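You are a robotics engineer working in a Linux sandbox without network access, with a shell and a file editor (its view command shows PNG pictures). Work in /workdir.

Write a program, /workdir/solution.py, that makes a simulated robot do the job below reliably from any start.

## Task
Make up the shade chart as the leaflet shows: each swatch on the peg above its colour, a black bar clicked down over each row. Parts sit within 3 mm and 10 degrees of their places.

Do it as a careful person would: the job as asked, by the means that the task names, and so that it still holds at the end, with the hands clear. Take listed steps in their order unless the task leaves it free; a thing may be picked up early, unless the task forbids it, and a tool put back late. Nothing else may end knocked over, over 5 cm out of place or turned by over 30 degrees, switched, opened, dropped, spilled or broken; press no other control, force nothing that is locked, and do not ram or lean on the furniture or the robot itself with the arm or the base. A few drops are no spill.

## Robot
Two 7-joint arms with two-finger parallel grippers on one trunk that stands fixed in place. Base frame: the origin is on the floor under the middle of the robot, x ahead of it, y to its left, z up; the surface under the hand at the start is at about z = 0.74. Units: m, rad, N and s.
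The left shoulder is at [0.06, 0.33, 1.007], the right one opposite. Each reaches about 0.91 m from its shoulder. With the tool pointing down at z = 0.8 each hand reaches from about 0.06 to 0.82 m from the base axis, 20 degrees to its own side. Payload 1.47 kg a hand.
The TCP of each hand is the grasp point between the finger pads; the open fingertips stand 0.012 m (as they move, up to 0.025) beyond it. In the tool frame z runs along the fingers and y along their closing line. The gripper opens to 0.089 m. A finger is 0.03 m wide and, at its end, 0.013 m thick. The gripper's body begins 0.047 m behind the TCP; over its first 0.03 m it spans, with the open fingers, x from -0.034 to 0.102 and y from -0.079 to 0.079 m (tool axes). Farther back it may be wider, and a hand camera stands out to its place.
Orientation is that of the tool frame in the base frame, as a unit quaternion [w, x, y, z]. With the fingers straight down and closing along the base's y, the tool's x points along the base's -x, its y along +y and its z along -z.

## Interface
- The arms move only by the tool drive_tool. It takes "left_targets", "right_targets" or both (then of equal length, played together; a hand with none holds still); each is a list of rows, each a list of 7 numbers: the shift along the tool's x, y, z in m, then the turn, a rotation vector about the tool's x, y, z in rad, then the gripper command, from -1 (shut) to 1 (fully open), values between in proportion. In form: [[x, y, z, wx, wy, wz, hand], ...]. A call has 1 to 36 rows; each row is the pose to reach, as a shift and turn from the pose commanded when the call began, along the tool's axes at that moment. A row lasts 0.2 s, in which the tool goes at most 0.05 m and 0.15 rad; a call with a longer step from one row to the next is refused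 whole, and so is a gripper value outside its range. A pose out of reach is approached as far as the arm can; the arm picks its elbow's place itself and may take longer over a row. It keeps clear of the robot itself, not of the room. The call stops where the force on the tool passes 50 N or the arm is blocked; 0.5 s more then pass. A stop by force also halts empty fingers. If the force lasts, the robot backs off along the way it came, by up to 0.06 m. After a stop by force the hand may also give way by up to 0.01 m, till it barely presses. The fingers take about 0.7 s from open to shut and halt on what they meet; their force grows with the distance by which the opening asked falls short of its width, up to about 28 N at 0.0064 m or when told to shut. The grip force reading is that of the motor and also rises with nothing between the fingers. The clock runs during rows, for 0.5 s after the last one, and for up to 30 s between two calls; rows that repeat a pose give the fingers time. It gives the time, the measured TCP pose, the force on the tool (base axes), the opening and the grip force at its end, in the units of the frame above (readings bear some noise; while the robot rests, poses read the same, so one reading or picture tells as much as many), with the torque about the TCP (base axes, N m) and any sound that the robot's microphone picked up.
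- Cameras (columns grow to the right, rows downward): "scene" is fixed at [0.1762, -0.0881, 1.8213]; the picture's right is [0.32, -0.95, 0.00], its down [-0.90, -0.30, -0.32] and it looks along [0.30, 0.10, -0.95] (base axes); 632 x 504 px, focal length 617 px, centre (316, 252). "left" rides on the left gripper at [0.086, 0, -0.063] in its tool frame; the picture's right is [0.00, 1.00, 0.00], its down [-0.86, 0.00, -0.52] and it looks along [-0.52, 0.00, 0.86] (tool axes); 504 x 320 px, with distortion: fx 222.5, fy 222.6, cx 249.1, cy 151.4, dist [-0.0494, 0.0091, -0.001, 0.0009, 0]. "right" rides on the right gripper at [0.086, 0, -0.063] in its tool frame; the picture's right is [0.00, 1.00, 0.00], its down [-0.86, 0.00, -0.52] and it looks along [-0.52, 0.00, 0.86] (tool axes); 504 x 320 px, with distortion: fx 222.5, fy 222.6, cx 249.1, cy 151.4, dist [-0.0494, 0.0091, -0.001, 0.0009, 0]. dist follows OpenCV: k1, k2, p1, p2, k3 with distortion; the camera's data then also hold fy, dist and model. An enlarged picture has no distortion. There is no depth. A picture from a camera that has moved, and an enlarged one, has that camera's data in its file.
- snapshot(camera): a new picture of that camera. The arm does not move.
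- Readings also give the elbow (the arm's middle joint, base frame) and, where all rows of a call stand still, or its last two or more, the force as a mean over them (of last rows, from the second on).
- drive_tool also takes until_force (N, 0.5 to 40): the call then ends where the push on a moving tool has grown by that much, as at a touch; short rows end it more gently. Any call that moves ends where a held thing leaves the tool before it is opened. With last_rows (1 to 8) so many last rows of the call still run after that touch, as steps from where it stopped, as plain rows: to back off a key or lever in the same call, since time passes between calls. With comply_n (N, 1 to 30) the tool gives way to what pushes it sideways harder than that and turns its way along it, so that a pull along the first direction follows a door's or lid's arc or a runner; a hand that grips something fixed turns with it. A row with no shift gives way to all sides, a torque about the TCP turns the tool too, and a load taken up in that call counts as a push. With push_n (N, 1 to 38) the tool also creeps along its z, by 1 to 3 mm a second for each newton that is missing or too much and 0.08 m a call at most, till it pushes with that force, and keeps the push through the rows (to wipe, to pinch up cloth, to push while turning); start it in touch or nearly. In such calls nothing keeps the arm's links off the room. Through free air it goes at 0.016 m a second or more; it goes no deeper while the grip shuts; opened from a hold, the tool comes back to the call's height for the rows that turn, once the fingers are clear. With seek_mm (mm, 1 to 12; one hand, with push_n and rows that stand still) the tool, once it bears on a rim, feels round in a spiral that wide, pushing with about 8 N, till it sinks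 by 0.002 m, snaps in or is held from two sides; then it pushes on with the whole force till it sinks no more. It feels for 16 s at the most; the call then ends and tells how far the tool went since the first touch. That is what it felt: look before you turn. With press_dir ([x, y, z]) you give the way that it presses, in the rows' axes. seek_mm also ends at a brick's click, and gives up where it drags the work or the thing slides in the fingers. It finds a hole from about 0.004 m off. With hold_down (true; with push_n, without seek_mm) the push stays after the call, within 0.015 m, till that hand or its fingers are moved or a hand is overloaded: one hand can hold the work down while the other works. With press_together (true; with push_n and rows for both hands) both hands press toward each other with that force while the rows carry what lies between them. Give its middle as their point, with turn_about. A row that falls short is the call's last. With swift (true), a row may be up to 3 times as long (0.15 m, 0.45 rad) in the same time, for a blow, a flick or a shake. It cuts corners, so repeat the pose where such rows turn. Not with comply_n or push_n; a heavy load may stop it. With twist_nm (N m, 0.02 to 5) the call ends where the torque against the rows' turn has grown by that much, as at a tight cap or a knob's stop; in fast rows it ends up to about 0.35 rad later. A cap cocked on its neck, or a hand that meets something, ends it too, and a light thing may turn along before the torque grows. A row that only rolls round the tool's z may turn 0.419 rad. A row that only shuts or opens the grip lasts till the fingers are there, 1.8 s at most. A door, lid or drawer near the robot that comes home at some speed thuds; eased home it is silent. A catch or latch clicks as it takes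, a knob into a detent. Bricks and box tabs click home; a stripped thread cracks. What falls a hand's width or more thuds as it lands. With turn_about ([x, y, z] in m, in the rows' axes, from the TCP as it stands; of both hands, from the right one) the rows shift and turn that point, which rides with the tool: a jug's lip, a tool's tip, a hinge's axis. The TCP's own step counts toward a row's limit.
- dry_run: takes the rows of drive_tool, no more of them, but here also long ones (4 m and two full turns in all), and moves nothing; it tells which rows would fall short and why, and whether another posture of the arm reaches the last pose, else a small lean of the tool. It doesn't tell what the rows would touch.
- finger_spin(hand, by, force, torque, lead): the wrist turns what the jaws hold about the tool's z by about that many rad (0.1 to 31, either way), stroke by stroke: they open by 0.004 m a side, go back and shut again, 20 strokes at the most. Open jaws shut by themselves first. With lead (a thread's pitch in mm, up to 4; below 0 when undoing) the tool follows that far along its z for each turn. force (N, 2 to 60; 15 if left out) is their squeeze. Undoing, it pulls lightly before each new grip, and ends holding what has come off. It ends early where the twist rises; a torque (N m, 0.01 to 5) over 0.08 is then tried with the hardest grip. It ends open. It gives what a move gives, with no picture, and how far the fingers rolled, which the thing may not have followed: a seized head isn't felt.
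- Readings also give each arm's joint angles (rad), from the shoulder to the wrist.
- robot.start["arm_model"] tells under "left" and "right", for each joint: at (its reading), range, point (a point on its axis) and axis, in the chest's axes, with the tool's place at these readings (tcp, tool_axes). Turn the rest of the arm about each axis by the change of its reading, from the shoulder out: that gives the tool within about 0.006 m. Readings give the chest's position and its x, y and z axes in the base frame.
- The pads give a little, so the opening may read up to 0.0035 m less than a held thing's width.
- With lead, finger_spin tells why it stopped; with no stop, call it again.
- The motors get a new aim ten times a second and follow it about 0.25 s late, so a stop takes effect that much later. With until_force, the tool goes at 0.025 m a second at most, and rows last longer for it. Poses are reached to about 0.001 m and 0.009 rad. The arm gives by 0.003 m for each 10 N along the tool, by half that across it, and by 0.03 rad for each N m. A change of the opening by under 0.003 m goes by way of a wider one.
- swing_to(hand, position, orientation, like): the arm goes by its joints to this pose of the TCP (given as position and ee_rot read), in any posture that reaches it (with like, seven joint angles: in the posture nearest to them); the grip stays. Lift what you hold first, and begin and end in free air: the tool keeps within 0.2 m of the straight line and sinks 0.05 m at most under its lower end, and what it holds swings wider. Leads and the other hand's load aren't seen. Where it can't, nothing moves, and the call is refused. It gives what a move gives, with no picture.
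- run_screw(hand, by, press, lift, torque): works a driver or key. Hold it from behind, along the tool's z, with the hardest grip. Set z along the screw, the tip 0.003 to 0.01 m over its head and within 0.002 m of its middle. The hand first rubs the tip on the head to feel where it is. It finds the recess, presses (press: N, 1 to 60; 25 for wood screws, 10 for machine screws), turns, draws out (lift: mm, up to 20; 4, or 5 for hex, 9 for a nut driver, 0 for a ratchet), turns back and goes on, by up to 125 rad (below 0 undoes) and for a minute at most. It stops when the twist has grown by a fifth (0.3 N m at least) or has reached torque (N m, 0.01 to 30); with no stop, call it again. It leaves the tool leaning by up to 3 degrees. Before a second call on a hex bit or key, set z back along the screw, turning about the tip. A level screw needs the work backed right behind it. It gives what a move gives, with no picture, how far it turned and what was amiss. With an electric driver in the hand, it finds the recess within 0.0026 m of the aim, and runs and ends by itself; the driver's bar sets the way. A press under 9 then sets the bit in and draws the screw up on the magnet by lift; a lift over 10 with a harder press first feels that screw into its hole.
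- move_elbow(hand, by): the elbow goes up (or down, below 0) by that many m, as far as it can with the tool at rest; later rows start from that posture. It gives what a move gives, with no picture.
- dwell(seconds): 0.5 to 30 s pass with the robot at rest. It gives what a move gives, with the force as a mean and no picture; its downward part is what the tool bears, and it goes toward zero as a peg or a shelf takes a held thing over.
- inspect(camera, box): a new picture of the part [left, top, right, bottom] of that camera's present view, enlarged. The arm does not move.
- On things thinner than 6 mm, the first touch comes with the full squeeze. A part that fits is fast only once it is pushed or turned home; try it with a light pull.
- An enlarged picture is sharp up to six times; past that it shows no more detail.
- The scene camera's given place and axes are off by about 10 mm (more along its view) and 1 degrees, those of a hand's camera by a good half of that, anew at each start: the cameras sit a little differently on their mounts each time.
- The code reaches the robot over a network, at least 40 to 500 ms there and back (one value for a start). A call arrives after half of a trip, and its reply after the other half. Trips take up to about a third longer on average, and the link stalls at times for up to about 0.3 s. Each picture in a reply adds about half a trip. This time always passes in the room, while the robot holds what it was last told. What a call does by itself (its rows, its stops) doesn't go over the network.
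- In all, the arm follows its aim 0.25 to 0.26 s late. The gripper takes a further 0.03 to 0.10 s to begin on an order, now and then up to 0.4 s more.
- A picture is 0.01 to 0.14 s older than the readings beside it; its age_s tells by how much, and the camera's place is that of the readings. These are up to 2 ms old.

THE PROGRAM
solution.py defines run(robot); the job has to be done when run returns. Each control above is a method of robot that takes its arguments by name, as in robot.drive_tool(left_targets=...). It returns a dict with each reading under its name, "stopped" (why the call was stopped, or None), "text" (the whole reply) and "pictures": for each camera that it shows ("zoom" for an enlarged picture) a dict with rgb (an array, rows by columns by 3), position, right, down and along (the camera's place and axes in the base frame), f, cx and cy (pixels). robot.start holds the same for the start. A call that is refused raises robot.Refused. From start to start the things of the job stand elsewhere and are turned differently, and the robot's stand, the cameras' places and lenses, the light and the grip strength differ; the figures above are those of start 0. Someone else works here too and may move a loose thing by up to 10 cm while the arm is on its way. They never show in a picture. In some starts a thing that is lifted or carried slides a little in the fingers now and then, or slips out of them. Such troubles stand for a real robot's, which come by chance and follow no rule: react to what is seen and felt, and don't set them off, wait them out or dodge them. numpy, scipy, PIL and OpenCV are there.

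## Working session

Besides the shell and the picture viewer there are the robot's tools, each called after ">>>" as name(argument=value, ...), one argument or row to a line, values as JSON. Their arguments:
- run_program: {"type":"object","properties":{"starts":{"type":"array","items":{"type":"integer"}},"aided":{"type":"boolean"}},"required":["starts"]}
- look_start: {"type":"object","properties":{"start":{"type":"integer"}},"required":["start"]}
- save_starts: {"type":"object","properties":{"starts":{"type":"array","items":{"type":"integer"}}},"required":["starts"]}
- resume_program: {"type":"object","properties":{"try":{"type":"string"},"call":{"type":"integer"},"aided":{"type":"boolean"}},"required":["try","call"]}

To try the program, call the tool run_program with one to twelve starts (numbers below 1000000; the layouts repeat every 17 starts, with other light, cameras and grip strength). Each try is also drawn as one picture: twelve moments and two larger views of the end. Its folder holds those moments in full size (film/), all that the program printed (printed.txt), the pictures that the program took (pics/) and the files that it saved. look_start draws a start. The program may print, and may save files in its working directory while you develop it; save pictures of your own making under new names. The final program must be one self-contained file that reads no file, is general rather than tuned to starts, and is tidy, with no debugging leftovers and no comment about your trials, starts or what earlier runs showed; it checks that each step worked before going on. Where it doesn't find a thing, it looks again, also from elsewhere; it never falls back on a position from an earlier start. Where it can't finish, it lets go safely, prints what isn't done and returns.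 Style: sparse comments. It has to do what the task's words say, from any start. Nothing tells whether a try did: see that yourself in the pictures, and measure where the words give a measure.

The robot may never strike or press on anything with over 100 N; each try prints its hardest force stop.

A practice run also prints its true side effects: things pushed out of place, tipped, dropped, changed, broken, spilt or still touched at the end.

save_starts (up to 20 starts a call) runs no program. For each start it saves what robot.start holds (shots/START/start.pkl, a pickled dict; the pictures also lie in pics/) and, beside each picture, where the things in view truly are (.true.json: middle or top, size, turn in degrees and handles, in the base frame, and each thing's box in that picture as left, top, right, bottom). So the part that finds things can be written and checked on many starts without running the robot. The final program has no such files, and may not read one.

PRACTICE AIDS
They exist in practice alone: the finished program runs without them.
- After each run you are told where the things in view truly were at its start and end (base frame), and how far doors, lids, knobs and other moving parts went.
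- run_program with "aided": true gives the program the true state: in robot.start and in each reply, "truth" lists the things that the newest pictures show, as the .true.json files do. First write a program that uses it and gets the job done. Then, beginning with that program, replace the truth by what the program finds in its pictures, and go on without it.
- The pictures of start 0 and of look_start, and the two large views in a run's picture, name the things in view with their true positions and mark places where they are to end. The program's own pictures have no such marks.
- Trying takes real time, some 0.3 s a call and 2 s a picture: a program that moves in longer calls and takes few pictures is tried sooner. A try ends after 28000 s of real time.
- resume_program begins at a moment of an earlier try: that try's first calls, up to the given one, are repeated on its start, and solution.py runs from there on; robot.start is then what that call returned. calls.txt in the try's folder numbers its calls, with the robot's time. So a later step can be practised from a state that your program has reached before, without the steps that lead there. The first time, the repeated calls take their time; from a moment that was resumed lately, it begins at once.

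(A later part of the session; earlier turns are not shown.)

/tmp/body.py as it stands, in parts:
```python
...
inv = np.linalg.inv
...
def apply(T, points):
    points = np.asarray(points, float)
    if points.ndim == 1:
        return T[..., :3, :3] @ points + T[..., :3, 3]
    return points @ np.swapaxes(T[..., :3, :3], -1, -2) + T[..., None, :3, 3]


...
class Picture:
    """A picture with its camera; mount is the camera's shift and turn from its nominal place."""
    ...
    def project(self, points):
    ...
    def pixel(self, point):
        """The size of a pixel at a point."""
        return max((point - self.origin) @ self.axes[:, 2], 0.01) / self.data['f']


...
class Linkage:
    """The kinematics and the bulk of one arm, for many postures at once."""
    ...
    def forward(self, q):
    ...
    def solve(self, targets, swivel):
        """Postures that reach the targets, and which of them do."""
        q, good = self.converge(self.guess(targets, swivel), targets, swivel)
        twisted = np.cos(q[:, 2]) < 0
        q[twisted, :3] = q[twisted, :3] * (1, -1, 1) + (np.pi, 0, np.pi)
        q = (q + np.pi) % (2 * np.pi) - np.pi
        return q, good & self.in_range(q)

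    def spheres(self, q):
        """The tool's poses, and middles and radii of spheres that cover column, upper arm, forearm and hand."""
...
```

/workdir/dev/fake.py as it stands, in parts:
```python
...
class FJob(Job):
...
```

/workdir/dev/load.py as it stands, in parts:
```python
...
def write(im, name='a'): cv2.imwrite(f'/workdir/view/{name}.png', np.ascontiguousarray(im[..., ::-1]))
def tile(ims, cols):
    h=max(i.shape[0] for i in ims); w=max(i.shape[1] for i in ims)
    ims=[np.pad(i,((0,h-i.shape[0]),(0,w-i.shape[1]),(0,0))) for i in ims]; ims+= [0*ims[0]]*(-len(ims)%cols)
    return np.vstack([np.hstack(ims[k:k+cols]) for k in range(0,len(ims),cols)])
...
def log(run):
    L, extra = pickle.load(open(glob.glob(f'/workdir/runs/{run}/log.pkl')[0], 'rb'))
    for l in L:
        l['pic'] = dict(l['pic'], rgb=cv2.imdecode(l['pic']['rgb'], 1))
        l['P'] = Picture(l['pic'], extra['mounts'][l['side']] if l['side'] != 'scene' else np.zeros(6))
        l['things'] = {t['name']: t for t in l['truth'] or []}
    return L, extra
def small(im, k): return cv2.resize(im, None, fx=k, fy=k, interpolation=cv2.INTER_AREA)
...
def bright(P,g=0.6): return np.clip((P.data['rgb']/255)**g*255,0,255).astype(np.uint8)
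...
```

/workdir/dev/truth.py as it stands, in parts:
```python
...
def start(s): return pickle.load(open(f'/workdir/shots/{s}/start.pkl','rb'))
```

View /workdir/view/a.png

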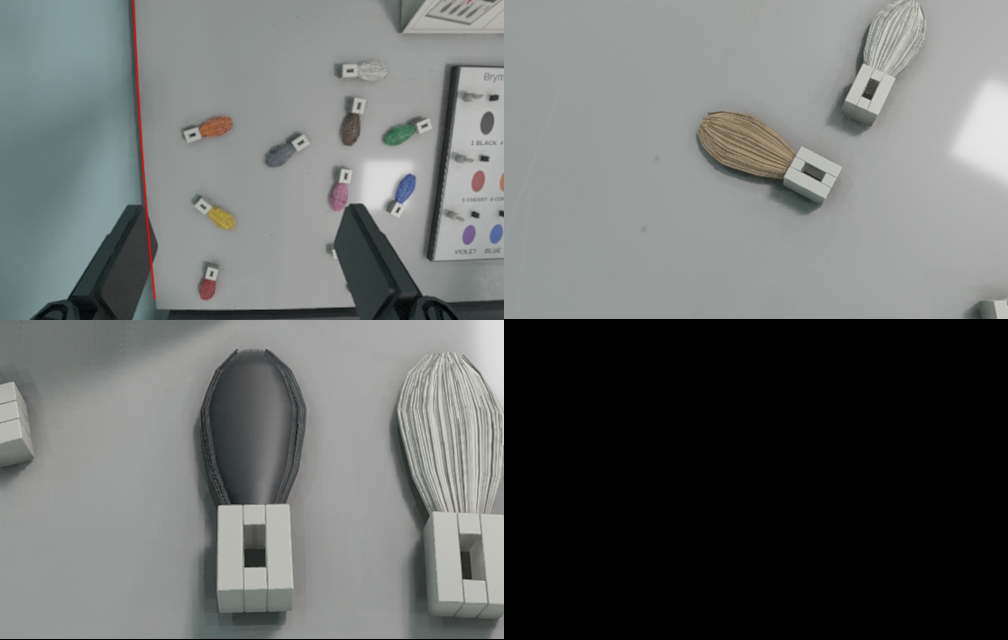

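```bash
cd /workdir/dev; export OPENBLAS_NUM_THREADS=1; cat > v7.py <<'E'
from fake import *
L,e=log('022_start14')
j=FJob(14,0,14); a=j.left
for k in (30,90):
    q,g=a.linkage.solve(L[k]['T'][None],np.array([0.3])); tool,pts,ax=a.linkage.forward(q)
    print(k,q,g); print(apply(inv(tool[0]),pts[0,3:])); print(ax[0,3:]@tool[0,:3,:3]); t,m,r=a.linkage.spheres(q); print(np.c_[m[0],r][5:12], m[0,-1])
ims=[]
for s in (14,0,3,5,9,12):
    st=start(s); P=Picture(st['pictures']['scene']); im=cv2.resize(bright(P,0.8),None,fx=2,fy=2,interpolation=cv2.INTER_CUBIC)
    for side in ('left','right'):
        lk=Linkage(st,side); t,m,r=lk.spheres(np.array([st[side+'_joint angles']]))
        for c,rr in list(zip(m[0],r))[5:12]+[(m[0,-1],r[-1])]:
            u=P.project(c)*2; cv2.circle(im,tuple(u.astype(int)),int(2*rr/P.pixel(c)),(255,0,0),1,cv2.LINE_AA)
    ims.append(small(im,0.55))
write(tile(ims,3))
E
python v7.py
```

```text
30 [[ 0.2187  0.688  -0.4921  1.8682  1.4147  1.4733 -2.5203]] [ True]
[[ 0.2954  0.3055 -0.2681]
 [ 0.0618  0.0443 -0.2468]
 [ 0.0618  0.0443 -0.2468]
 [ 0.     -0.     -0.1498]]
[[-0.1689  0.0704 -0.9831]
 [ 0.8093  0.5793 -0.0975]
 [-0.5821  0.8131  0.    ]
 [-0.      0.     -1.    ]]
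[[0.2678 0.3858 1.2296 0.05  ]
 [0.2785 0.3248 1.2101 0.05  ]
 [0.3701 0.3457 1.1284 0.05  ]
 [0.4084 0.3965 1.0214 0.05  ]
 [0.4741 0.4328 0.9503 0.05  ]
 [0.5341 0.4195 0.9878 0.05  ]
 [0.5843 0.3663 0.8886 0.05  ]] [0.5842 0.3665 0.8887]
90 [[ 0.6591  0.3992 -0.8821  2.3085  1.4253  0.971  -2.3499]] [ True]
[[ 0.202   0.3136 -0.4308]
 [ 0.0534  0.0541 -0.2468]
 [ 0.0534  0.0541 -0.2468]
 [ 0.     -0.     -0.1498]]
[[-0.4957 -0.2956 -0.8167]
 [ 0.58    0.5873 -0.5645]
 [-0.7116  0.7026  0.    ]
 [ 0.      0.     -1.    ]]
[[0.1843 0.3531 1.2896 0.05  ]
 [0.1956 0.2921 1.2701 0.05  ]
 [0.2805 0.3147 1.1819 0.05  ]
 [0.3096 0.3647 1.0717 0.05  ]
 [0.3689 0.4018 0.9956 0.05  ]
 [0.4317 0.3916 1.0292 0.05  ]
 [0.4906 0.3978 0.9211 0.05  ]] [0.4905 0.398  0.9213]
```

View /workdir/view/a.png

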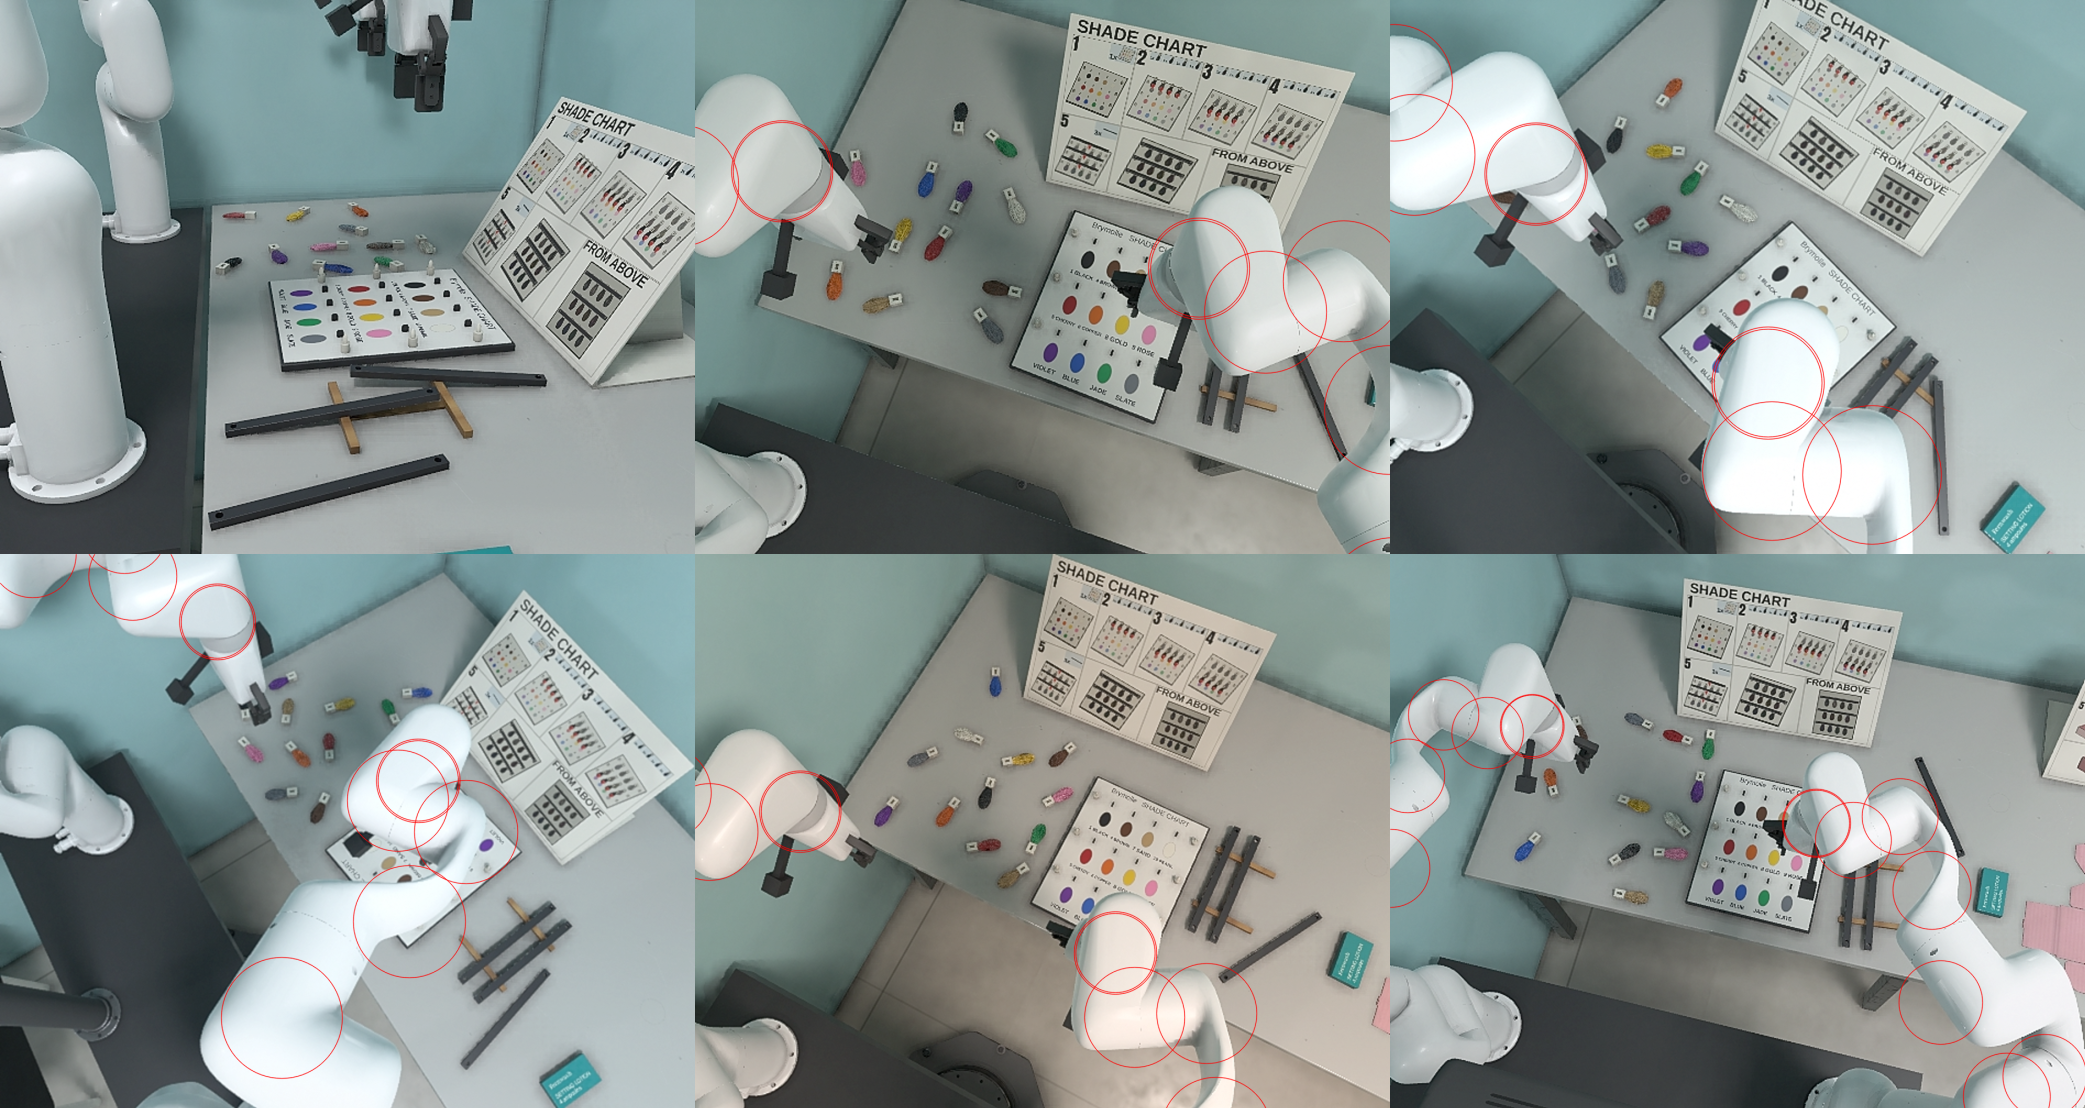

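```bash
cd /workdir; wc -l src/*.py; cat src/p0_head.py src/p1_picture.py src/p2_board.py src/p3_fit.py
```

```text
   92 src/p0_head.py
   83 src/p1_picture.py
   46 src/p2_board.py
  126 src/p3_fit.py
   29 src/p4_room.py
  184 src/p5_parts.py
   85 src/p5z_grips.py
  109 src/p6_body.py
   72 src/p7_plan.py
  166 src/p8_arm.py
  503 src/p9_job.py
 1495 total
"""Make up the shade chart: swatches onto their pegs row by row, then a bar clicked down over each row."""
import contextlib
import itertools

import cv2
import numpy as np
from scipy.ndimage import gaussian_filter1d
from scipy.optimize import linear_sum_assignment
from scipy.spatial import ConvexHull, KDTree
from scipy.spatial.distance import cdist
from scipy.spatial.transform import Rotation

# Board frame: origin in the middle of the sheet, x up the page, y to its left.
ROWS = (0.104, 0.018, -0.068)
COLUMNS = (0.069, 0.023, -0.023, -0.069)
PEGS = np.array([(x, y, 0.0) for x in ROWS for y in COLUMNS])
DOTS = PEGS - (0.035, 0, 0)
LABELS = np.vstack([PEGS - (0.064, 0, 0), [(0.130, y, 0) for y in (0.055, 0.0, -0.055)]])
DOT = (0.0167, 0.0107)
SHEET = (0.145, 0.120)
BOARD = (0.149, 0.124, 0.014)
PEG_TOP, POST_Y, POST_SHOULDER, POST_TOP = 0.010, 0.106, 0.012, 0.0235
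# Swatch frame: origin under the middle of the tab, the tuft along -x. Bar frame: under its middle, x along it.
TAB = (0.010, 0.008, 0.012)
SLOT = (0.005, 0.0025)
TUFT = ((-0.010, -0.0215, -0.0383, -0.0504, -0.0565), (0.0063, 0.0106, 0.0134, 0.0101, 0.0046),
        (0.005, 0.005, 0.0046, 0.0028, 0.0005))
BAR = (0.115, 0.007, 0.009)
HOLE = 0.0035
# Leaflet frame: origin in the middle of its foot, x to its back.
LEAFLET_WIDTH, LEAFLET_LENGTH, LEAFLET_LEAN = 0.42, 0.297, np.radians(60)
TABLE, WALL_GAP = 0.74, 0.025
# Tool frame.
FULL_OPEN, TIP, PAD, FINGER, FINGER_LINK = 0.089, 0.025, 0.015, 0.013, 0.055
CAMERA, CAMERA_TILT = np.array([0.086, 0, -0.063]), 0.544
TOOL_DOWN = np.diag([-1.0, 1.0, -1.0, 1.0])
NO_LOAD = np.zeros((0, 4))
ANY, LIGHTER, DARKER = (0, 0, 0), (1 / 3,) * 3, (-1 / 3,) * 3

inv = np.linalg.inv
norm = np.linalg.norm


class Trouble(Exception):
    """A step did not work out; the caller may try it another way."""


class NoWay(Trouble):
    """The arm cannot get to where it is wanted."""


class Lost(Trouble):
    """A part is not where it was thought to be."""


def pose(x=0.0, y=0.0, z=0.0, yaw=0.0, pitch=0.0, roll=0.0):
    x, y, z, yaw, pitch, roll = np.broadcast_arrays(x, y, z, yaw, pitch, roll)
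    T = np.zeros(x.shape + (4, 4))
    angles = np.stack([yaw, pitch, roll], -1).reshape(-1, 3)
    T[..., :3, :3] = Rotation.from_euler('ZYX', angles).as_matrix().reshape(x.shape + (3, 3))
    T[..., :, 3] = np.stack([x, y, z, np.ones(x.shape)], -1)
    return T


def apply(T, points):
    points = np.asarray(points, float)
    if points.ndim == 1:
        return T[..., :3, :3] @ points + T[..., :3, 3]
    return points @ np.swapaxes(T[..., :3, :3], -1, -2) + T[..., None, :3, 3]


def raised(T, height):
    return pose(z=height) @ T


def heading(T):
    return np.arctan2(T[..., 1, 0], T[..., 0, 0])


def difference(A, B):
    """Distance and angle between two poses."""
    return norm(A[:3, 3] - B[:3, 3]), Rotation.from_matrix(A[:3, :3].T @ B[:3, :3]).magnitude()


def grid(*axes):
    return np.array(list(itertools.product(*axes)), float)


def score(finding):
    return finding[1]


class Picture:
    """A picture with its camera; mount is the camera's shift and turn from its nominal place."""

    def __init__(self, data, mount=(0,) * 6):
        self.data = data
        self.log = np.log(data['rgb'].astype(np.float32) + 8)
        self.remount(mount)

    def remount(self, mount):
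        axes = np.array([self.data[k] for k in ('right', 'down', 'along')]).T
        self.origin = self.data['position'] + axes @ mount[:3]
        self.axes = axes @ Rotation.from_rotvec(mount[3:]).as_matrix()
        return self

    def project(self, points):
        d, c = (points - self.origin) @ self.axes, self.data
        depth = np.maximum(d[..., 2], 1e-3)
        x, y = np.clip(d[..., 0] / depth, -1.6, 1.6), np.clip(d[..., 1] / depth, -1.6, 1.6)
        if c.get('dist') is not None:
            k1, k2, p1, p2, k3 = c['dist']
            r = x * x + y * y
            x, y = x * k + 2 * p1 * x * y + p2 * (r + 2 * x * x), y * k + p1 * (r + 2 * y * y) + 2 * p2 * x * y
        return np.stack([x * c['f'] + c['cx'] - 0.5, y * c.get('fy', c['f']) + c['cy'] - 0.5], -1)

    def sample(self, points):
        """Log colours at points in the room; NaN outside the picture."""
        uv = self.project(points).astype(np.float32)
        flat = uv.reshape(-1, uv.shape[-2], 2)
        colours = cv2.remap(self.log, flat, None, cv2.INTER_LINEAR, borderValue=(np.nan,) * 3)
        return colours.reshape(uv.shape[:-1] + (3,))

    def hide(self, points):
        """Blank out what a convex body covers."""
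        cv2.fillConvexPoly(self.log, cv2.convexHull(self.project(points).round().astype(np.int32)), (np.nan,) * 3)

    def plan(self, frame, half_x, half_y, step):
        """The frame's xy plane seen from above, its x along the columns and its y along the rows."""
        nx, ny = round(half_x / step), round(half_y / step)
        x, y = np.meshgrid(np.arange(-nx, nx + 1) * step, np.arange(-ny, ny + 1) * step)
        return self.sample(apply(frame, np.stack([x, y, 0 * x], -1)))

    def pixel(self, point):
        """The size of a pixel at a point."""
        return max((point - self.origin) @ self.axes[:, 2], 0.01) / self.data['f']


def blur(image, sigma):
    """Gaussian blur that ignores NaN."""
    seen = np.isfinite(image).astype(np.float32)
    total = cv2.GaussianBlur(np.nan_to_num(image).astype(np.float32), (0, 0), sigma)
    return total / np.maximum(cv2.GaussianBlur(seen, (0, 0), sigma), 1e-3)


def turned(template, angle):
    middle = (template.shape[1] - 1) / 2, (template.shape[0] - 1) / 2
    return cv2.warpAffine(template, cv2.getRotationMatrix2D(middle, -np.degrees(angle), 1), template.shape[1::-1])


def correlate(image, template):
    return cv2.filter2D(image, -1, template, borderType=cv2.BORDER_CONSTANT)


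def best_turn(respond, angles):
    """For each pixel the best response over the angles, and that angle."""
    best = respond(angles[0])
    which = np.full(best.shape, angles[0])
    for angle in angles[1:]:
        response = respond(angle)
        which[response > best] = angle
        best = np.maximum(best, response)
    return best, which


def peaks(response, radius, least):
    top = (response >= cv2.dilate(response, np.ones((2 * radius + 1,) * 2))) & (response > least)
    return sorted(zip(*np.nonzero(top)), key=lambda at: -response[at])


def at_pixel(frame, shape, step, row, column, yaw):
    return frame @ pose((column - shape[1] // 2) * step, (row - shape[0] // 2) * step, 0, yaw)


def board_print(step, half_x, half_y):
    """How dark the board is from above: rim, dots, pegs and lettering."""
    nx, ny = round(half_x / step), round(half_y / step)
    x, y = np.meshgrid(np.arange(-nx, nx + 1) * step, np.arange(-ny, ny + 1) * step)
    dark = np.where((abs(x) > SHEET[0]) | (abs(y) > SHEET[1]), 0.3, 0.0)
    dark[(dark > 0) & (abs(x) < BOARD[0] + 0.001) & (abs(y) < BOARD[1] + 0.001)] = 1
    for dot, peg in zip(DOTS, PEGS):
        radius = np.hypot((x - dot[0]) / DOT[0], (y - dot[1]) / DOT[1])
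        dark += np.clip((1 - radius) * 0.013 / step + 0.5, 0, 1)
        dark += (abs(x - peg[0]) < 0.006) & (abs(y - peg[1]) < 0.004)
    for label in LABELS:
        dark += 0.3 * ((abs(x - label[0]) < 0.004) & (abs(y - label[1]) < 0.02))
    return dark.astype(np.float32)


def board_guesses(picture, near, reach, turn):
    """The poses within a reach and a turn of a pose at which the picture looks most like the board, with their scores."""
    step, margin = 0.003, 50
    frame = pose(*near[:3, 3])
    dark = -picture.plan(frame, reach + margin * step, reach + margin * step, step).min(-1)
    relief = np.nan_to_num(np.tanh((dark - blur(dark, 4)) / 0.3))
    model = board_print(step, 0.21, 0.21)
    model = blur(model, 0.8) - blur(model, 4)
    best, yaw = best_turn(lambda a: correlate(relief, turned(model, a))[margin:-margin, margin:-margin],
                          heading(near) + np.arange(-turn, turn, 0.05))
    return [(at_pixel(frame, best.shape, step, *at, yaw[at]), best[at]) for at in peaks(best, 5, -np.inf)[:4]]


def find_board(picture, model, near, reach, turn):
    """The print repeats itself, so several guesses are fitted and the best is kept."""
    doubt = (0.003, 0.003, 0.005, 0.02, 0.008, 0.008)
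    return max((fit([picture], model, loose(T), doubt, 0.003) for T, _ in board_guesses(picture, near, reach, turn)), key=score)


def board_model(swatches=(), bars=()):
    """The edges that the board shows with swatches on these pegs and bars over these rows."""
    parts = [edge(rectangle(*SHEET, 0), 0.005, LIGHTER)]
    for k in range(len(PEGS)):
        if k not in swatches:
            parts.append(edge(ring(DOTS[k], *DOT, 20), 0.005, DARKER))
        elif k // len(COLUMNS) not in bars:
            parts.append(edge(PEGS[k] + rectangle(*SLOT, TAB[2]), 0.005, DARKER))
    shape = np.vstack(parts)
    return lambda eye: shape


def edge(corners, spacing, tint=ANY, weight=1.0, normal=(0, 0, 1)):
    """Samples along a polyline that runs anticlockwise round a face: place, outward direction, tint and weight.

    The tint is the direction in colour in which the face differs from what is beside it.
    """
    rows = []
    for a, b in itertools.pairwise(np.array(corners, float)):
        out = np.cross(b - a, normal)
        n = max(1, round(norm(out) / spacing))
        rows += [[*(a + (b - a) * (k + 0.5) / n), *out / norm(out), *tint, weight * norm(out) / n] for k in range(n)]
    return np.array(rows)


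def rectangle(half_x, half_y, z):
    return [(half_x, -half_y, z), (half_x, half_y, z), (-half_x, half_y, z), (-half_x, -half_y, z), (half_x, -half_y, z)]


def ring(middle, half_x, half_y, corners):
    turn = np.linspace(0, 2 * np.pi, corners + 1)
    return np.c_[half_x * np.cos(turn), half_y * np.sin(turn), 0 * turn] + middle


def silhouette(points, eye, spacing, tint=ANY, weight=1.0):
    """Samples along the outline of a convex body as seen from eye."""
    view = eye - points.mean(0)
    view /= norm(view)
    right = np.cross((0.6, 0.8, 0), view)
    rays = points - eye
    hull = ConvexHull(np.c_[rays @ right, rays @ np.cross(view, right)] / -(rays @ view)[:, None]).vertices
    return edge(points[[*hull, hull[0]]], spacing, tint, weight, view)


def contrast(step, shape):
    tint = shape[:, 6:9]
    return np.where(tint.any(1), (step * tint).sum(-1), norm(step, axis=-1) / 1.7)


def edge_score(picture, shape, poses, gap=0.0):
    """For each pose, how clearly the picture shows the shape's edges there (up to 1)."""
    across = shape[:, 3:6] * max(gap, 1.1 * picture.pixel(np.reshape(poses, (-1, 4, 4))[0, :3, 3]))
    step = picture.sample(apply(poses, shape[:, :3] - across)) - picture.sample(apply(poses, shape[:, :3] + across))
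    strength = np.nan_to_num(contrast(step, shape))
    return strength / (abs(strength) + 0.15) @ shape[:, 9] / shape[:, 9].sum()


def search(pictures, model, place, spread, gap, rounds=6, samples=200):
    """The arguments of place(), within about spread of zero, that lay the model best on the pictures' edges."""
    random = np.random.default_rng(0)
    spread = np.array(spread, float)
    best, scatter = np.zeros(len(spread)), np.diag(spread ** 2)
    for k in range(rounds):
        trials = np.vstack([best, random.multivariate_normal(best, scatter, samples * (1 if k else 4))])
        trials = np.clip(trials, -3 * spread, 3 * spread)
        poses = place(*trials.T)
        scores = np.mean([edge_score(p, model(apply(inv(poses[0]), p.origin)), poses, gap * 0.7 ** k) for p in pictures], 0)
        top = trials[np.argsort(0.002 * ((trials / spread) ** 2).sum(1) - scores)[:samples // 12]]
        best = top[0]
        scatter = (top - best).T @ (top - best) / len(top) + np.diag((0.15 * 0.7 ** k * spread) ** 2)
    return best, scores.max()


class Sighting:
    """The pixels at which a picture shows the edges of a model that lies near a pose."""

    def __init__(self, picture, model, T, reach):
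        shape = model(apply(inv(T), picture.origin))
        offsets = np.linspace(-1.5, 1.5, 37)[:, None, None] * max(reach, 3 * picture.pixel(T[:3, 3]))
        points = apply(T, shape[:, :3] + offsets * shape[:, 3:6])
        colours = picture.sample(points)
        seen = np.isfinite(colours).all((0, 2))
        self.picture, self.expected = picture, shape[seen, 9].sum()
        self.coverage = self.expected / shape[:, 9].sum()
        colours = np.exp(np.nan_to_num(colours))
        slope = contrast(-gaussian_filter1d(colours / colours.mean(0), 2.5, axis=0, order=1), shape)
        best = 6 + slope[6:-6].argmax(0)
        index = np.arange(len(shape))
        before, peak, after = (slope[best + k, index] for k in (-1, 0, 1))
        found = seen & (peak > 0.006) & (peak > before) & (peak > after)
        shift = (before - after)[found] / (2 * (before - 2 * peak + after)[found])
        near, far = (picture.project(points[best + k, index])[found] for k in (0, 1))
        self.pixels = near + shift[:, None] * (far - near)
        self.points = shape[found, :3]
        along = picture.project(apply(T, self.points + 1e-4 * np.cross(shape[found, 3:6], apply(inv(T), picture.origin) - self.points)))
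        along -= picture.project(apply(T, self.points))
        self.normals = along[:, ::-1] * (1, -1) / norm(along, axis=1)[:, None]
        self.weights = shape[found, 9]

    def misses(self, T):
        """How far the model at a pose is from each edge, in units of the blur and the model's own error."""
        unit = 0.35 + 0.00015 / self.picture.pixel(T[:3, 3])
        return ((self.picture.project(apply(T, self.points)) - self.pixels) * self.normals).sum(1) / unit

    def agreement(self, T):
        return self.weights @ (abs(self.misses(T)) < 2) / max(self.expected, 1e-6)


def adjust(misses, x, spread, softness=(4, 2, 1, 1, 1)):
    """Robust least squares, with a pull toward zero."""
    spread = np.array(spread, float)
    for scale in softness:
        miss = misses(x)
        slopes = np.array([(misses(x + 0.01 * step) - miss) / 0.01 for step in np.diag(spread)])
        weighted = slopes / (1 + (miss / scale) ** 2)
        x = x - spread * np.linalg.solve(weighted @ slopes.T + 2 * np.eye(len(x)), weighted @ miss + 2 * x / spread)
    return x


def fit(pictures, model, place, spread, gap):
    """The pose, of those that place() gives, at which the pictures show the model, and the share of its edges found."""
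    x, _ = search(pictures, model, place, spread, gap)
    for reach in (0.0012, 0.0006):
        sightings = [Sighting(picture, model, place(*x), reach) for picture in pictures]
        x = adjust(lambda x: np.concatenate([s.misses(place(*x)) for s in sightings]), x, spread)
    T = place(*x)
    return T, sum(s.agreement(T) * s.coverage for s in sightings) / max(sum(s.coverage for s in sightings), 0.3)


def lying(T):
    """The poses of a thing that is shifted and turned on its level."""
    return lambda x, y, yaw: T @ pose(x, y, 0, yaw)


def loose(T):
    return lambda *shift: T @ pose(*shift)
```

```bash
cd /workdir; cat src/p4_room.py src/p5_parts.py src/p5z_grips.py
```

```text
def find_leaflet(pictures, board):
    """The leaflet stands somewhere beyond the board and is brighter than what is round it."""
    top = LEAFLET_LENGTH * np.array([np.cos(LEAFLET_LEAN), 0, np.sin(LEAFLET_LEAN)])
    side = np.array([0, LEAFLET_WIDTH / 2, 0])
    face = (-np.sin(LEAFLET_LEAN), 0, np.cos(LEAFLET_LEAN))
    shape = edge([side, -side, top - side, top + side, side], 0.025, (0.5, 0.3, 0.2), normal=face)
    trials = grid(np.arange(0.14, 0.40, 0.012), np.arange(-0.3, 0.3, 0.02), np.arange(-0.45, 0.46, 0.06))
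    trials[:, :2] += board[:2, 3]
    scores = sum(edge_score(p, shape, pose(*trials.T[:2], TABLE, trials[:, 2]), 0.012) for p in pictures)
    found = []
    for x, y, yaw in trials[np.argsort(-scores)[:6]]:
        place = lying(pose(x, y, TABLE, yaw))
        shift, quality = search(pictures, lambda eye: shape, place, (0.01, 0.02, 0.04), 0.012, rounds=3, samples=120)
        found.append((place(*shift), quality))
    return max(found, key=score)[0]


def find_wall(pictures, board):
    """The y of the wall beside the table: there the colour changes sharply along a straight line."""
    xs, ys = board[0, 3] + np.arange(-0.15, 0.3, 0.015), np.arange(0.40, 0.80, 0.002)
    points = grid(xs, ys, [TABLE]).reshape(len(xs), len(ys), 3)
    steps = []
    for picture in pictures:
        colour = picture.sample(points)
        steps.append(colour[:, :-6, 0] - colour[:, 6:, 0])
    strength = np.nan_to_num(np.tanh(np.vstack(steps) / 0.3)).mean(0)
    return ys[3 + strength.argmax()] + WALL_GAP


def box(half_x, half_y, height):
    return grid((-half_x, half_x), (-half_y, half_y), (0, height))


TUFT_POINTS = np.array([(x, width * np.cos(a), 0.0047 + depth * np.sin(a))
                        for x, width, depth in zip(*TUFT) for a in np.linspace(0, 2 * np.pi, 12, endpoint=False)])
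TAB_FACES = [np.vstack([edge(rectangle(*TAB[:2], z), 0.002), edge(rectangle(*SLOT, z), 0.0013, ANY, 1.5)]) for z in (0, TAB[2])]
SWATCH_DOUBT = (0.003, 0.003, 0.005, 0.1, 0.15, 0.15)
TURNED_OVER = pose(z=TAB[2], roll=np.pi)


def swatch_model(eye):
    tuft = silhouette(TUFT_POINTS, eye, 0.003, ANY, 0.6)
    return np.vstack([TAB_FACES[int(eye[2] > 0)], tuft[tuft[:, 0] < -0.016]])


def swatch_guesses(picture, centre, half):
    """Poses near a point at which the picture shows a dark slot in a tab with something like a tuft beside it."""
    step = 0.0013
    frame = pose(*centre)
    tops = picture.plan(raised(frame, TAB[2]), half, half, step).mean(-1)
    tops = np.nan_to_num(tops - np.nanmedian(tops))
    colours = picture.plan(raised(frame, 0.005), half, half, step)
    ground = cv2.medianBlur(np.uint8(40 * np.nan_to_num(colours, nan=np.nanmedian(colours))), 51) / 40
    grain = np.sqrt(blur(((colours - blur(colours, 1)) ** 2).mean(-1), 1.5))
    odd = np.nan_to_num(np.tanh(norm(colours - ground, axis=-1) / 0.6 + grain / 0.15)).astype(np.float32)

    x, y = np.meshgrid(*[np.arange(-50, 51) * step] * 2)
    along, across = abs(y) < SLOT[1] - step / 2, abs(x) < SLOT[0] - step / 2
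    slot = along & across
    tab = (abs(x) < TAB[0] - step / 2) & (abs(y) < TAB[1] - step / 2)
    sides = [tab & side for side in (along & (x > SLOT[0]), along & (x < -SLOT[0]), across & (y > SLOT[1]), across & (y < -SLOT[1]))]
    sides = [np.float32(side / side.sum() - slot / slot.sum())[39:-39, 39:-39] for side in sides]
    tuft = (np.interp(-x, -np.array(TUFT[0]), TUFT[1], right=-1) > abs(y)) & (x < -0.015)
    around = (cv2.dilate(np.uint8(tuft), np.ones((11, 11))) > 0) & ~tuft & (x < -0.02)
    tuft = np.float32(tuft / tuft.sum() - 0.5 * around / around.sum())

    def respond(angle):
        framed = np.min([correlate(tops, turned(side, angle)) for side in sides], 0)
        return np.clip(framed, 0, 0.7) * correlate(odd, turned(tuft, angle))

    best, yaw = best_turn(respond, np.radians(np.arange(0, 360, 15.0)))
    return [at_pixel(frame, best.shape, step, *at, yaw[at]) for at in peaks(best, 8, 0.12)[:30]]


def tuft_colour(picture, T):
    """The tuft's colour against the white of its tab."""
    T = T if T[2, 2] > 0 else T @ TURNED_OVER
    tuft = picture.sample(apply(T, grid(np.linspace(-0.044, -0.02, 12), np.linspace(-0.005, 0.005, 9), [0.008])))
    tab = picture.sample(apply(T, grid(np.linspace(-0.008, 0.008, 9), (-0.006, -0.0045, 0.0045, 0.006), [TAB[2]])))
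    return np.median(tuft, 0) - np.median(tab, 0)


def dot_colours(pictures, board):
    """Each dot's colour against the white of the sheet."""
    inside = DOTS[:, None] + grid((-0.007, 0, 0.007), (-0.004, 0, 0.004), [0])
    beside = DOTS[:, None] + grid((-0.008, 0, 0.008), (-0.017, 0.017), [0])
    return np.nanmedian([np.median(p.sample(apply(board, inside)), 1) - np.median(p.sample(apply(board, beside)), 1) for p in pictures], 0)


def face_up(pictures, T):
    """The swatch's pose, turned over if need be: strands show on its top, its underside is smooth."""
    x, y = np.meshgrid(np.arange(-0.046, -0.024, 0.0003), np.arange(-0.006, 0.006, 0.0003))
    points = apply(T, np.stack([x, y, 0 * x + 0.006], -1)) + (0, 0, 0.003)
    tufts = [cv2.blur(picture.sample(points).mean(-1), (7, 1)) for picture in pictures]
    grain = abs(np.array([tuft - blur(tuft, 3) for tuft in tufts]))
    if np.isfinite(grain).mean() < 0.3 or (np.nanmedian(grain) > 0.011) == (T[2, 2] > 0):
        return T
    return T @ TURNED_OVER


def fit_swatch(picture, guess):
    """The best fit to a tab at this place, with the tuft at either end; the swatch is taken to lie flat if that fits."""
    poses = guess @ pose(*grid((-0.001, 0, 0.001), (-0.001, 0, 0.001), [0], np.arange(0, np.pi, 0.1)).T)
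    scores = edge_score(picture, TAB_FACES[1], poses, 0.001)
    ways = [T for T in poses[scores.argmax()] @ pose(yaw=[0, np.pi]) if np.isfinite(tuft_colour(picture, T)).all()]
    if scores.max() < 0.5 or not ways:
        return guess, 0
    flat = max((fit([picture], swatch_model, lying(T), (0.0015, 0.0015, 0.1), 0.0015) for T in ways), key=score)
    if not 0.4 < score(flat) < 0.85:
        return flat
    tilted = max((fit([picture], swatch_model, loose(T), SWATCH_DOUBT, 0.002) for T in ways), key=score)
    return tilted if score(tilted) > score(flat) + 0.05 else flat


def find_swatches(picture, centre, half, possible):
    """Pose, quality and colour of the swatches that lie wholly in the picture, at places that are possible."""
    found = []
    for guess in filter(possible, swatch_guesses(picture, centre, half)):
        T, quality = fit_swatch(picture, guess)
        colour = tuft_colour(picture, T)
        if quality > 0.75 and np.isfinite(colour).all():
            found.append((face_up([picture], T), quality, colour))
    return found


BAR_TOP = edge(rectangle(*BAR), 0.002)
BAR_TOP = np.vstack([BAR_TOP[(abs(BAR_TOP[:, 0]) > BAR[0] - 1e-4) | (np.arange(len(BAR_TOP)) % 3 == 0)]]
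                    + [edge(ring((x, 0, BAR[2]), HOLE, HOLE, 12), 0.002) for x in (-POST_Y, POST_Y)])


def bar_model(eye):
    """The top may gleam and the shadow be as dark as the bar, so the edges may have any tint."""
    foot = silhouette(box(*BAR), eye, 0.006, ANY, 0.15)
    return np.vstack([BAR_TOP, foot[foot[:, 2] < 0.001]])


def bar_guesses(picture, centre, half):
    """Poses near a point at which the picture shows a dark stripe of a bar's size."""
    step = 0.003
    frame = raised(pose(*centre), 0.006)
    light = picture.plan(raised(frame, BAR[2] / 2), half, half, step).max(-1)
    valley = cv2.morphologyEx(np.nan_to_num(light), cv2.MORPH_BLACKHAT, np.ones((11, 11)))
    dark = np.where(np.isfinite(light), np.tanh(valley / 0.4), 0).astype(np.float32)
    x, y = np.meshgrid(*[np.arange(-46, 47) * step] * 2)
    bar = (abs(x) < BAR[0]) & (abs(y) < BAR[1])
    beside = (abs(x) < BAR[0]) & (abs(y) > 0.011) & (abs(y) < 0.019)
    beyond = (abs(x) > BAR[0] + 0.002) & (abs(x) < BAR[0] + 0.015) & (abs(y) < BAR[1])
    model = np.float32(bar / bar.sum() - 0.8 * beside / beside.sum() - 0.2 * beyond / beyond.sum())
    best, yaw = best_turn(lambda a: correlate(dark, turned(model, a)), np.radians(np.arange(0, 180, 2.0)))
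    return [at_pixel(frame, best.shape, step, *at, yaw[at]) for at in peaks(best, 5, 0.35)[:6]]


def trace_bar(pictures, guess):
    """The pose near a guess at which all pictures together best show a bar's long edges, and then its ends."""
    xs, ys, zs = np.linspace(-0.08, 0.08, 5), np.arange(-0.026, 0.026, 0.001), np.arange(0, 0.045, 0.002)
    level = pose(*guess[:2, 3], TABLE, heading(guess))
    shapes = [bar_model(apply(inv(guess), picture.origin)) for picture in pictures]
    poses = level @ pose(*grid(xs, ys, zs).T)
    volume = sum(edge_score(p, shape[abs(shape[:, 0]) < 0.02], poses) for p, shape in zip(pictures, shapes))
    volume = np.pad(volume.reshape(len(xs), len(ys), len(zs)), ((0, 0), (8, 8), (12, 12)))
    y, z, swerve, climb = np.mgrid[:len(ys), :len(zs), -6:7, -11:12].reshape(4, -1)
    along = np.linspace(-1, 1, len(xs))[:, None]
    lines = volume[np.arange(len(xs))[:, None], np.int32(8.5 + y + along * swerve), np.int32(12.5 + z + along * climb)]
    k = np.where(z >= abs(climb), lines.sum(0), 0).argmax()
    line = level @ pose(0, ys[y[k]], zs[z[k]], swerve[k] * 0.001 / xs[-1], -climb[k] * 0.002 / xs[-1])
    poses = line @ pose(np.arange(-0.09, 0.09, 0.0007))
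    ends = sum(edge_score(p, shape[abs(shape[:, 0]) > 0.1], poses) for p, shape in zip(pictures, shapes))
    return poses[ends.argmax()]


def fit_bar(pictures, guess, doubt):
    """Other things have straight edges too, so being darker than the ground on both sides adds to the quality."""
    T, quality = fit(pictures, bar_model, loose(guess), doubt, 0.002)
    across = apply(T, grid(np.linspace(-0.095, 0.095, 20), (-0.015, 0, 0.015), [BAR[2]]))
    left, middle, right = np.vstack([picture.sample(across).max(-1).reshape(-1, 3) for picture in pictures]).T
    darkness = np.minimum(left, right) - middle
    darkness = darkness[np.isfinite(darkness)]
    return T, quality + (0.3 * np.clip(np.median(darkness), 0, 0.4) if len(darkness) else 0)


def find_bars(pictures, centre, half, possible):
    """Pose and quality of the bars near a point."""
    found = []
    for guess in (g for picture in pictures for g in bar_guesses(picture, centre, half)):
        if possible(guess) and not any(in_line(guess, T, 0.008) for T, quality in found if quality > 0.68):
            found.append(fit_bar(pictures, trace_bar(pictures, guess), (0.0015, 0.001, 0.001, 0.006, 0.01, 0.005)))
    return [(T, quality) for T, quality in found if quality > 0.57 and possible(T)]


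def in_line(A, B, within=0.012):
    x, y, _ = apply(inv(A), B[:3, 3])
    return abs(x) < 0.15 and abs(y) < within and abs(A[:3, 0] @ B[:3, 0]) > 0.99


def same_tab(A, B):
    return norm(apply(A, (0, 0, TAB[2] / 2))[:2] - apply(B, (0, 0, TAB[2] / 2))[:2]) < 0.013


def distinct(findings, same):
    """The clearest finding of each thing, the clearest first."""
    kept = []
    for finding in sorted(findings, key=score, reverse=True):
        if not any(same(finding[0], other[0]) for other in kept):
            kept.append(finding)
    return kept


def colour_costs(tufts, dots):
    """How unlike each tuft is to each dot. Tufts look darker than print, and hue counts for more than brightness."""
    tufts, dots = (colours - 0.65 * colours.mean(-1, keepdims=True) for colours in (np.array(tufts) + 0.15, dots))
    return cdist(tufts, dots, 'sqeuclidean')


SWATCH_POINTS = np.vstack([TUFT_POINTS, box(*TAB), edge(rectangle(*TAB), 0.005)[:, :3],
                           grid(np.linspace(-0.045, -0.015, 5), [0], [0.009])])
BAR_POINTS = np.vstack([edge(rectangle(*BAR[:2], z), 0.008)[:, :3] for z in (0, BAR[2])])
BOARD_POINTS = np.vstack([edge(rectangle(*BOARD[:2], 0), 0.008)[:, :3], *(peg + box(0.004, 0.002, PEG_TOP) for peg in PEGS),
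                          *(ring(at, 0.0065, 0.0065, 6) for at in grid(ROWS, (-POST_Y, POST_Y), [POST_SHOULDER])),
                          grid(ROWS, (-POST_Y, POST_Y), [POST_TOP])])


def fingertip(opening):
    """How far the fingers end beyond the TCP."""
    return TIP - FINGER_LINK + np.sqrt(FINGER_LINK ** 2 - np.maximum(opening / 2 - 0.009, 0) ** 2)


def hand_poses(x, y, yaw, lean, clearance, width=0.0):
    """Tool poses that bring the fingertips to a place, so high over its level; leaning puts the camera on top."""
    tip = fingertip(width)
    ahead = -tip * np.sin(lean) + PAD * np.clip(lean / 0.7, -1, 1) * np.cos(lean)
    height = clearance + tip * np.cos(lean) + PAD * abs(np.sin(lean))
    return pose(x, y, height, yaw) @ pose(-ahead, pitch=lean) @ TOOL_DOWN


def approach(T):
    """For tool poses at the work: the pose from which the hand comes down, and the pose itself."""
    return np.stack([raised(T @ pose(z=-0.035), 0.035), T], -3)


def resting(T, points):
    """The same attitude, with the middle of the points over the origin and the lowest of them on its level."""
    points = apply(T, points)
    return pose(*-points.mean(0)[:2], -points[:, 2].min()) @ T


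class Grips:
    """Ways to take hold of a thing to seat, turn or shift it: tool poses in its frame, widths, and penalties."""

    def __init__(self, use, poses, widths, penalties):
        self.use, self.poses, self.widths, self.penalties = use, poses, widths + 0 * penalties, penalties

    @classmethod
    def on_tab(cls):
        """Set back a little, so that the pads stay clear of the tuft."""
        yaw, lean, clearance = grid((0, np.pi), (-0.3, -0.15, 0, 0.2, 0.4, 0.6, 0.8, 0.95), (0.002, 0.0055)).T
        poses = pose(0.0025) @ hand_poses(0, 0, yaw, lean, clearance)
        return cls('seat', poses, 2 * TAB[1], 0.8 * abs(lean) + 0.05 * yaw + 300 * (clearance - 0.002))

    @classmethod
    def from_behind(cls):
        """Low from behind the tab of a swatch that lies upside down."""
        lean = np.array([1.0, 1.1, 1.2, 1.3])
        return cls('turn', TURNED_OVER @ hand_poses(-0.003, 0, 0, lean, 0.003), 2 * TAB[1], 5 * (1.3 - lean))

    @classmethod
    def anyhow(cls, T):
        """With the fingertips level, on the tab or the tuft of a swatch that lies in any attitude."""
        x, yaw, lean, depth = grid((0, -0.034), np.radians(np.arange(0, 360, 15)), (-0.25, 0, 0.4, 0.8, 1.15), (0.004, 0.001)).T
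        frames = inv(T) @ pose(*apply(T, np.c_[x, 0 * x, 0.006 + 0.03 * x]).T, heading(T) + yaw)
        points = apply(inv(frames), SWATCH_POINTS)
        across = np.where((abs(points[..., 0]) < PAD) & (points[..., 2] > -depth[:, None]), points[..., 1], np.nan)
        low, high = np.nanmin(across, 1), np.nanmax(across, 1)
        poses = frames @ hand_poses(0, (low + high) / 2, 0, lean, -depth, high - low)
        return cls('shift', poses, high - low, 0.5 * abs(lean) + 2 * abs(np.sin(yaw)) - 15 * x + 400 * (0.004 - depth))

    @classmethod
    def on_bar(cls):
        """Off its middle, so that the hand's camera sees one of the holes."""
        x, yaw, lean, clearance = grid((-0.04, -0.057, -0.075, -0.095), (0, np.pi), (-0.2, 0, 0.25, 0.5, 0.8), (0.0015, 0.004)).T
        poses = pose(yaw=yaw) @ hand_poses(x, 0, 0, lean, clearance)
        return cls('seat', poses, 2 * BAR[1], abs(lean) - 30 * (x + 0.04) + 400 * (clearance - 0.0015))


def crowding(tools, widths, room, obstacles):
    """How much other things are in the way of the hand at these poses, and the play that its fingers can have there."""
    plays = np.array([0.012, 0.007, 0.004])
    half, tip = widths[:, None] / 2, fingertip(widths)[:, None]
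    x, y, z = np.moveaxis(apply(inv(tools), obstacles), -1, 0)
    body = np.max([abs(x - 0.034) - 0.068, abs(y) - 0.079, z + 0.047], 0).min(1) - 0.002
    clear = np.max([abs(x) - PAD, z - tip, half - 0.002 - abs(y)], 0)
    outside = abs(y) - half - FINGER - 0.16 * np.maximum(tip - z, 0)
    gaps = np.array([np.minimum(body, np.maximum(clear, outside - play / 2).min(1)) for play in plays])
    penalties = 400 * np.maximum(0.003 - gaps, 0) + 10 * (gaps < 0) + 80 * (plays[0] - plays)[:, None]
    corners = apply(tools, grid((-1, 1), (-1, 1), [1]) * np.c_[PAD + 0 * tip, half + FINGER + 0.004, tip][:, None])
    sunk = (TABLE + BOARD[2] * (room.off_board(corners) < 0) - corners[..., 2]).max(1)
    return penalties.min(0) + 10 * (sunk > 0.001) + 400 * np.maximum(sunk, 0), plays[penalties.argmin(0)]
```

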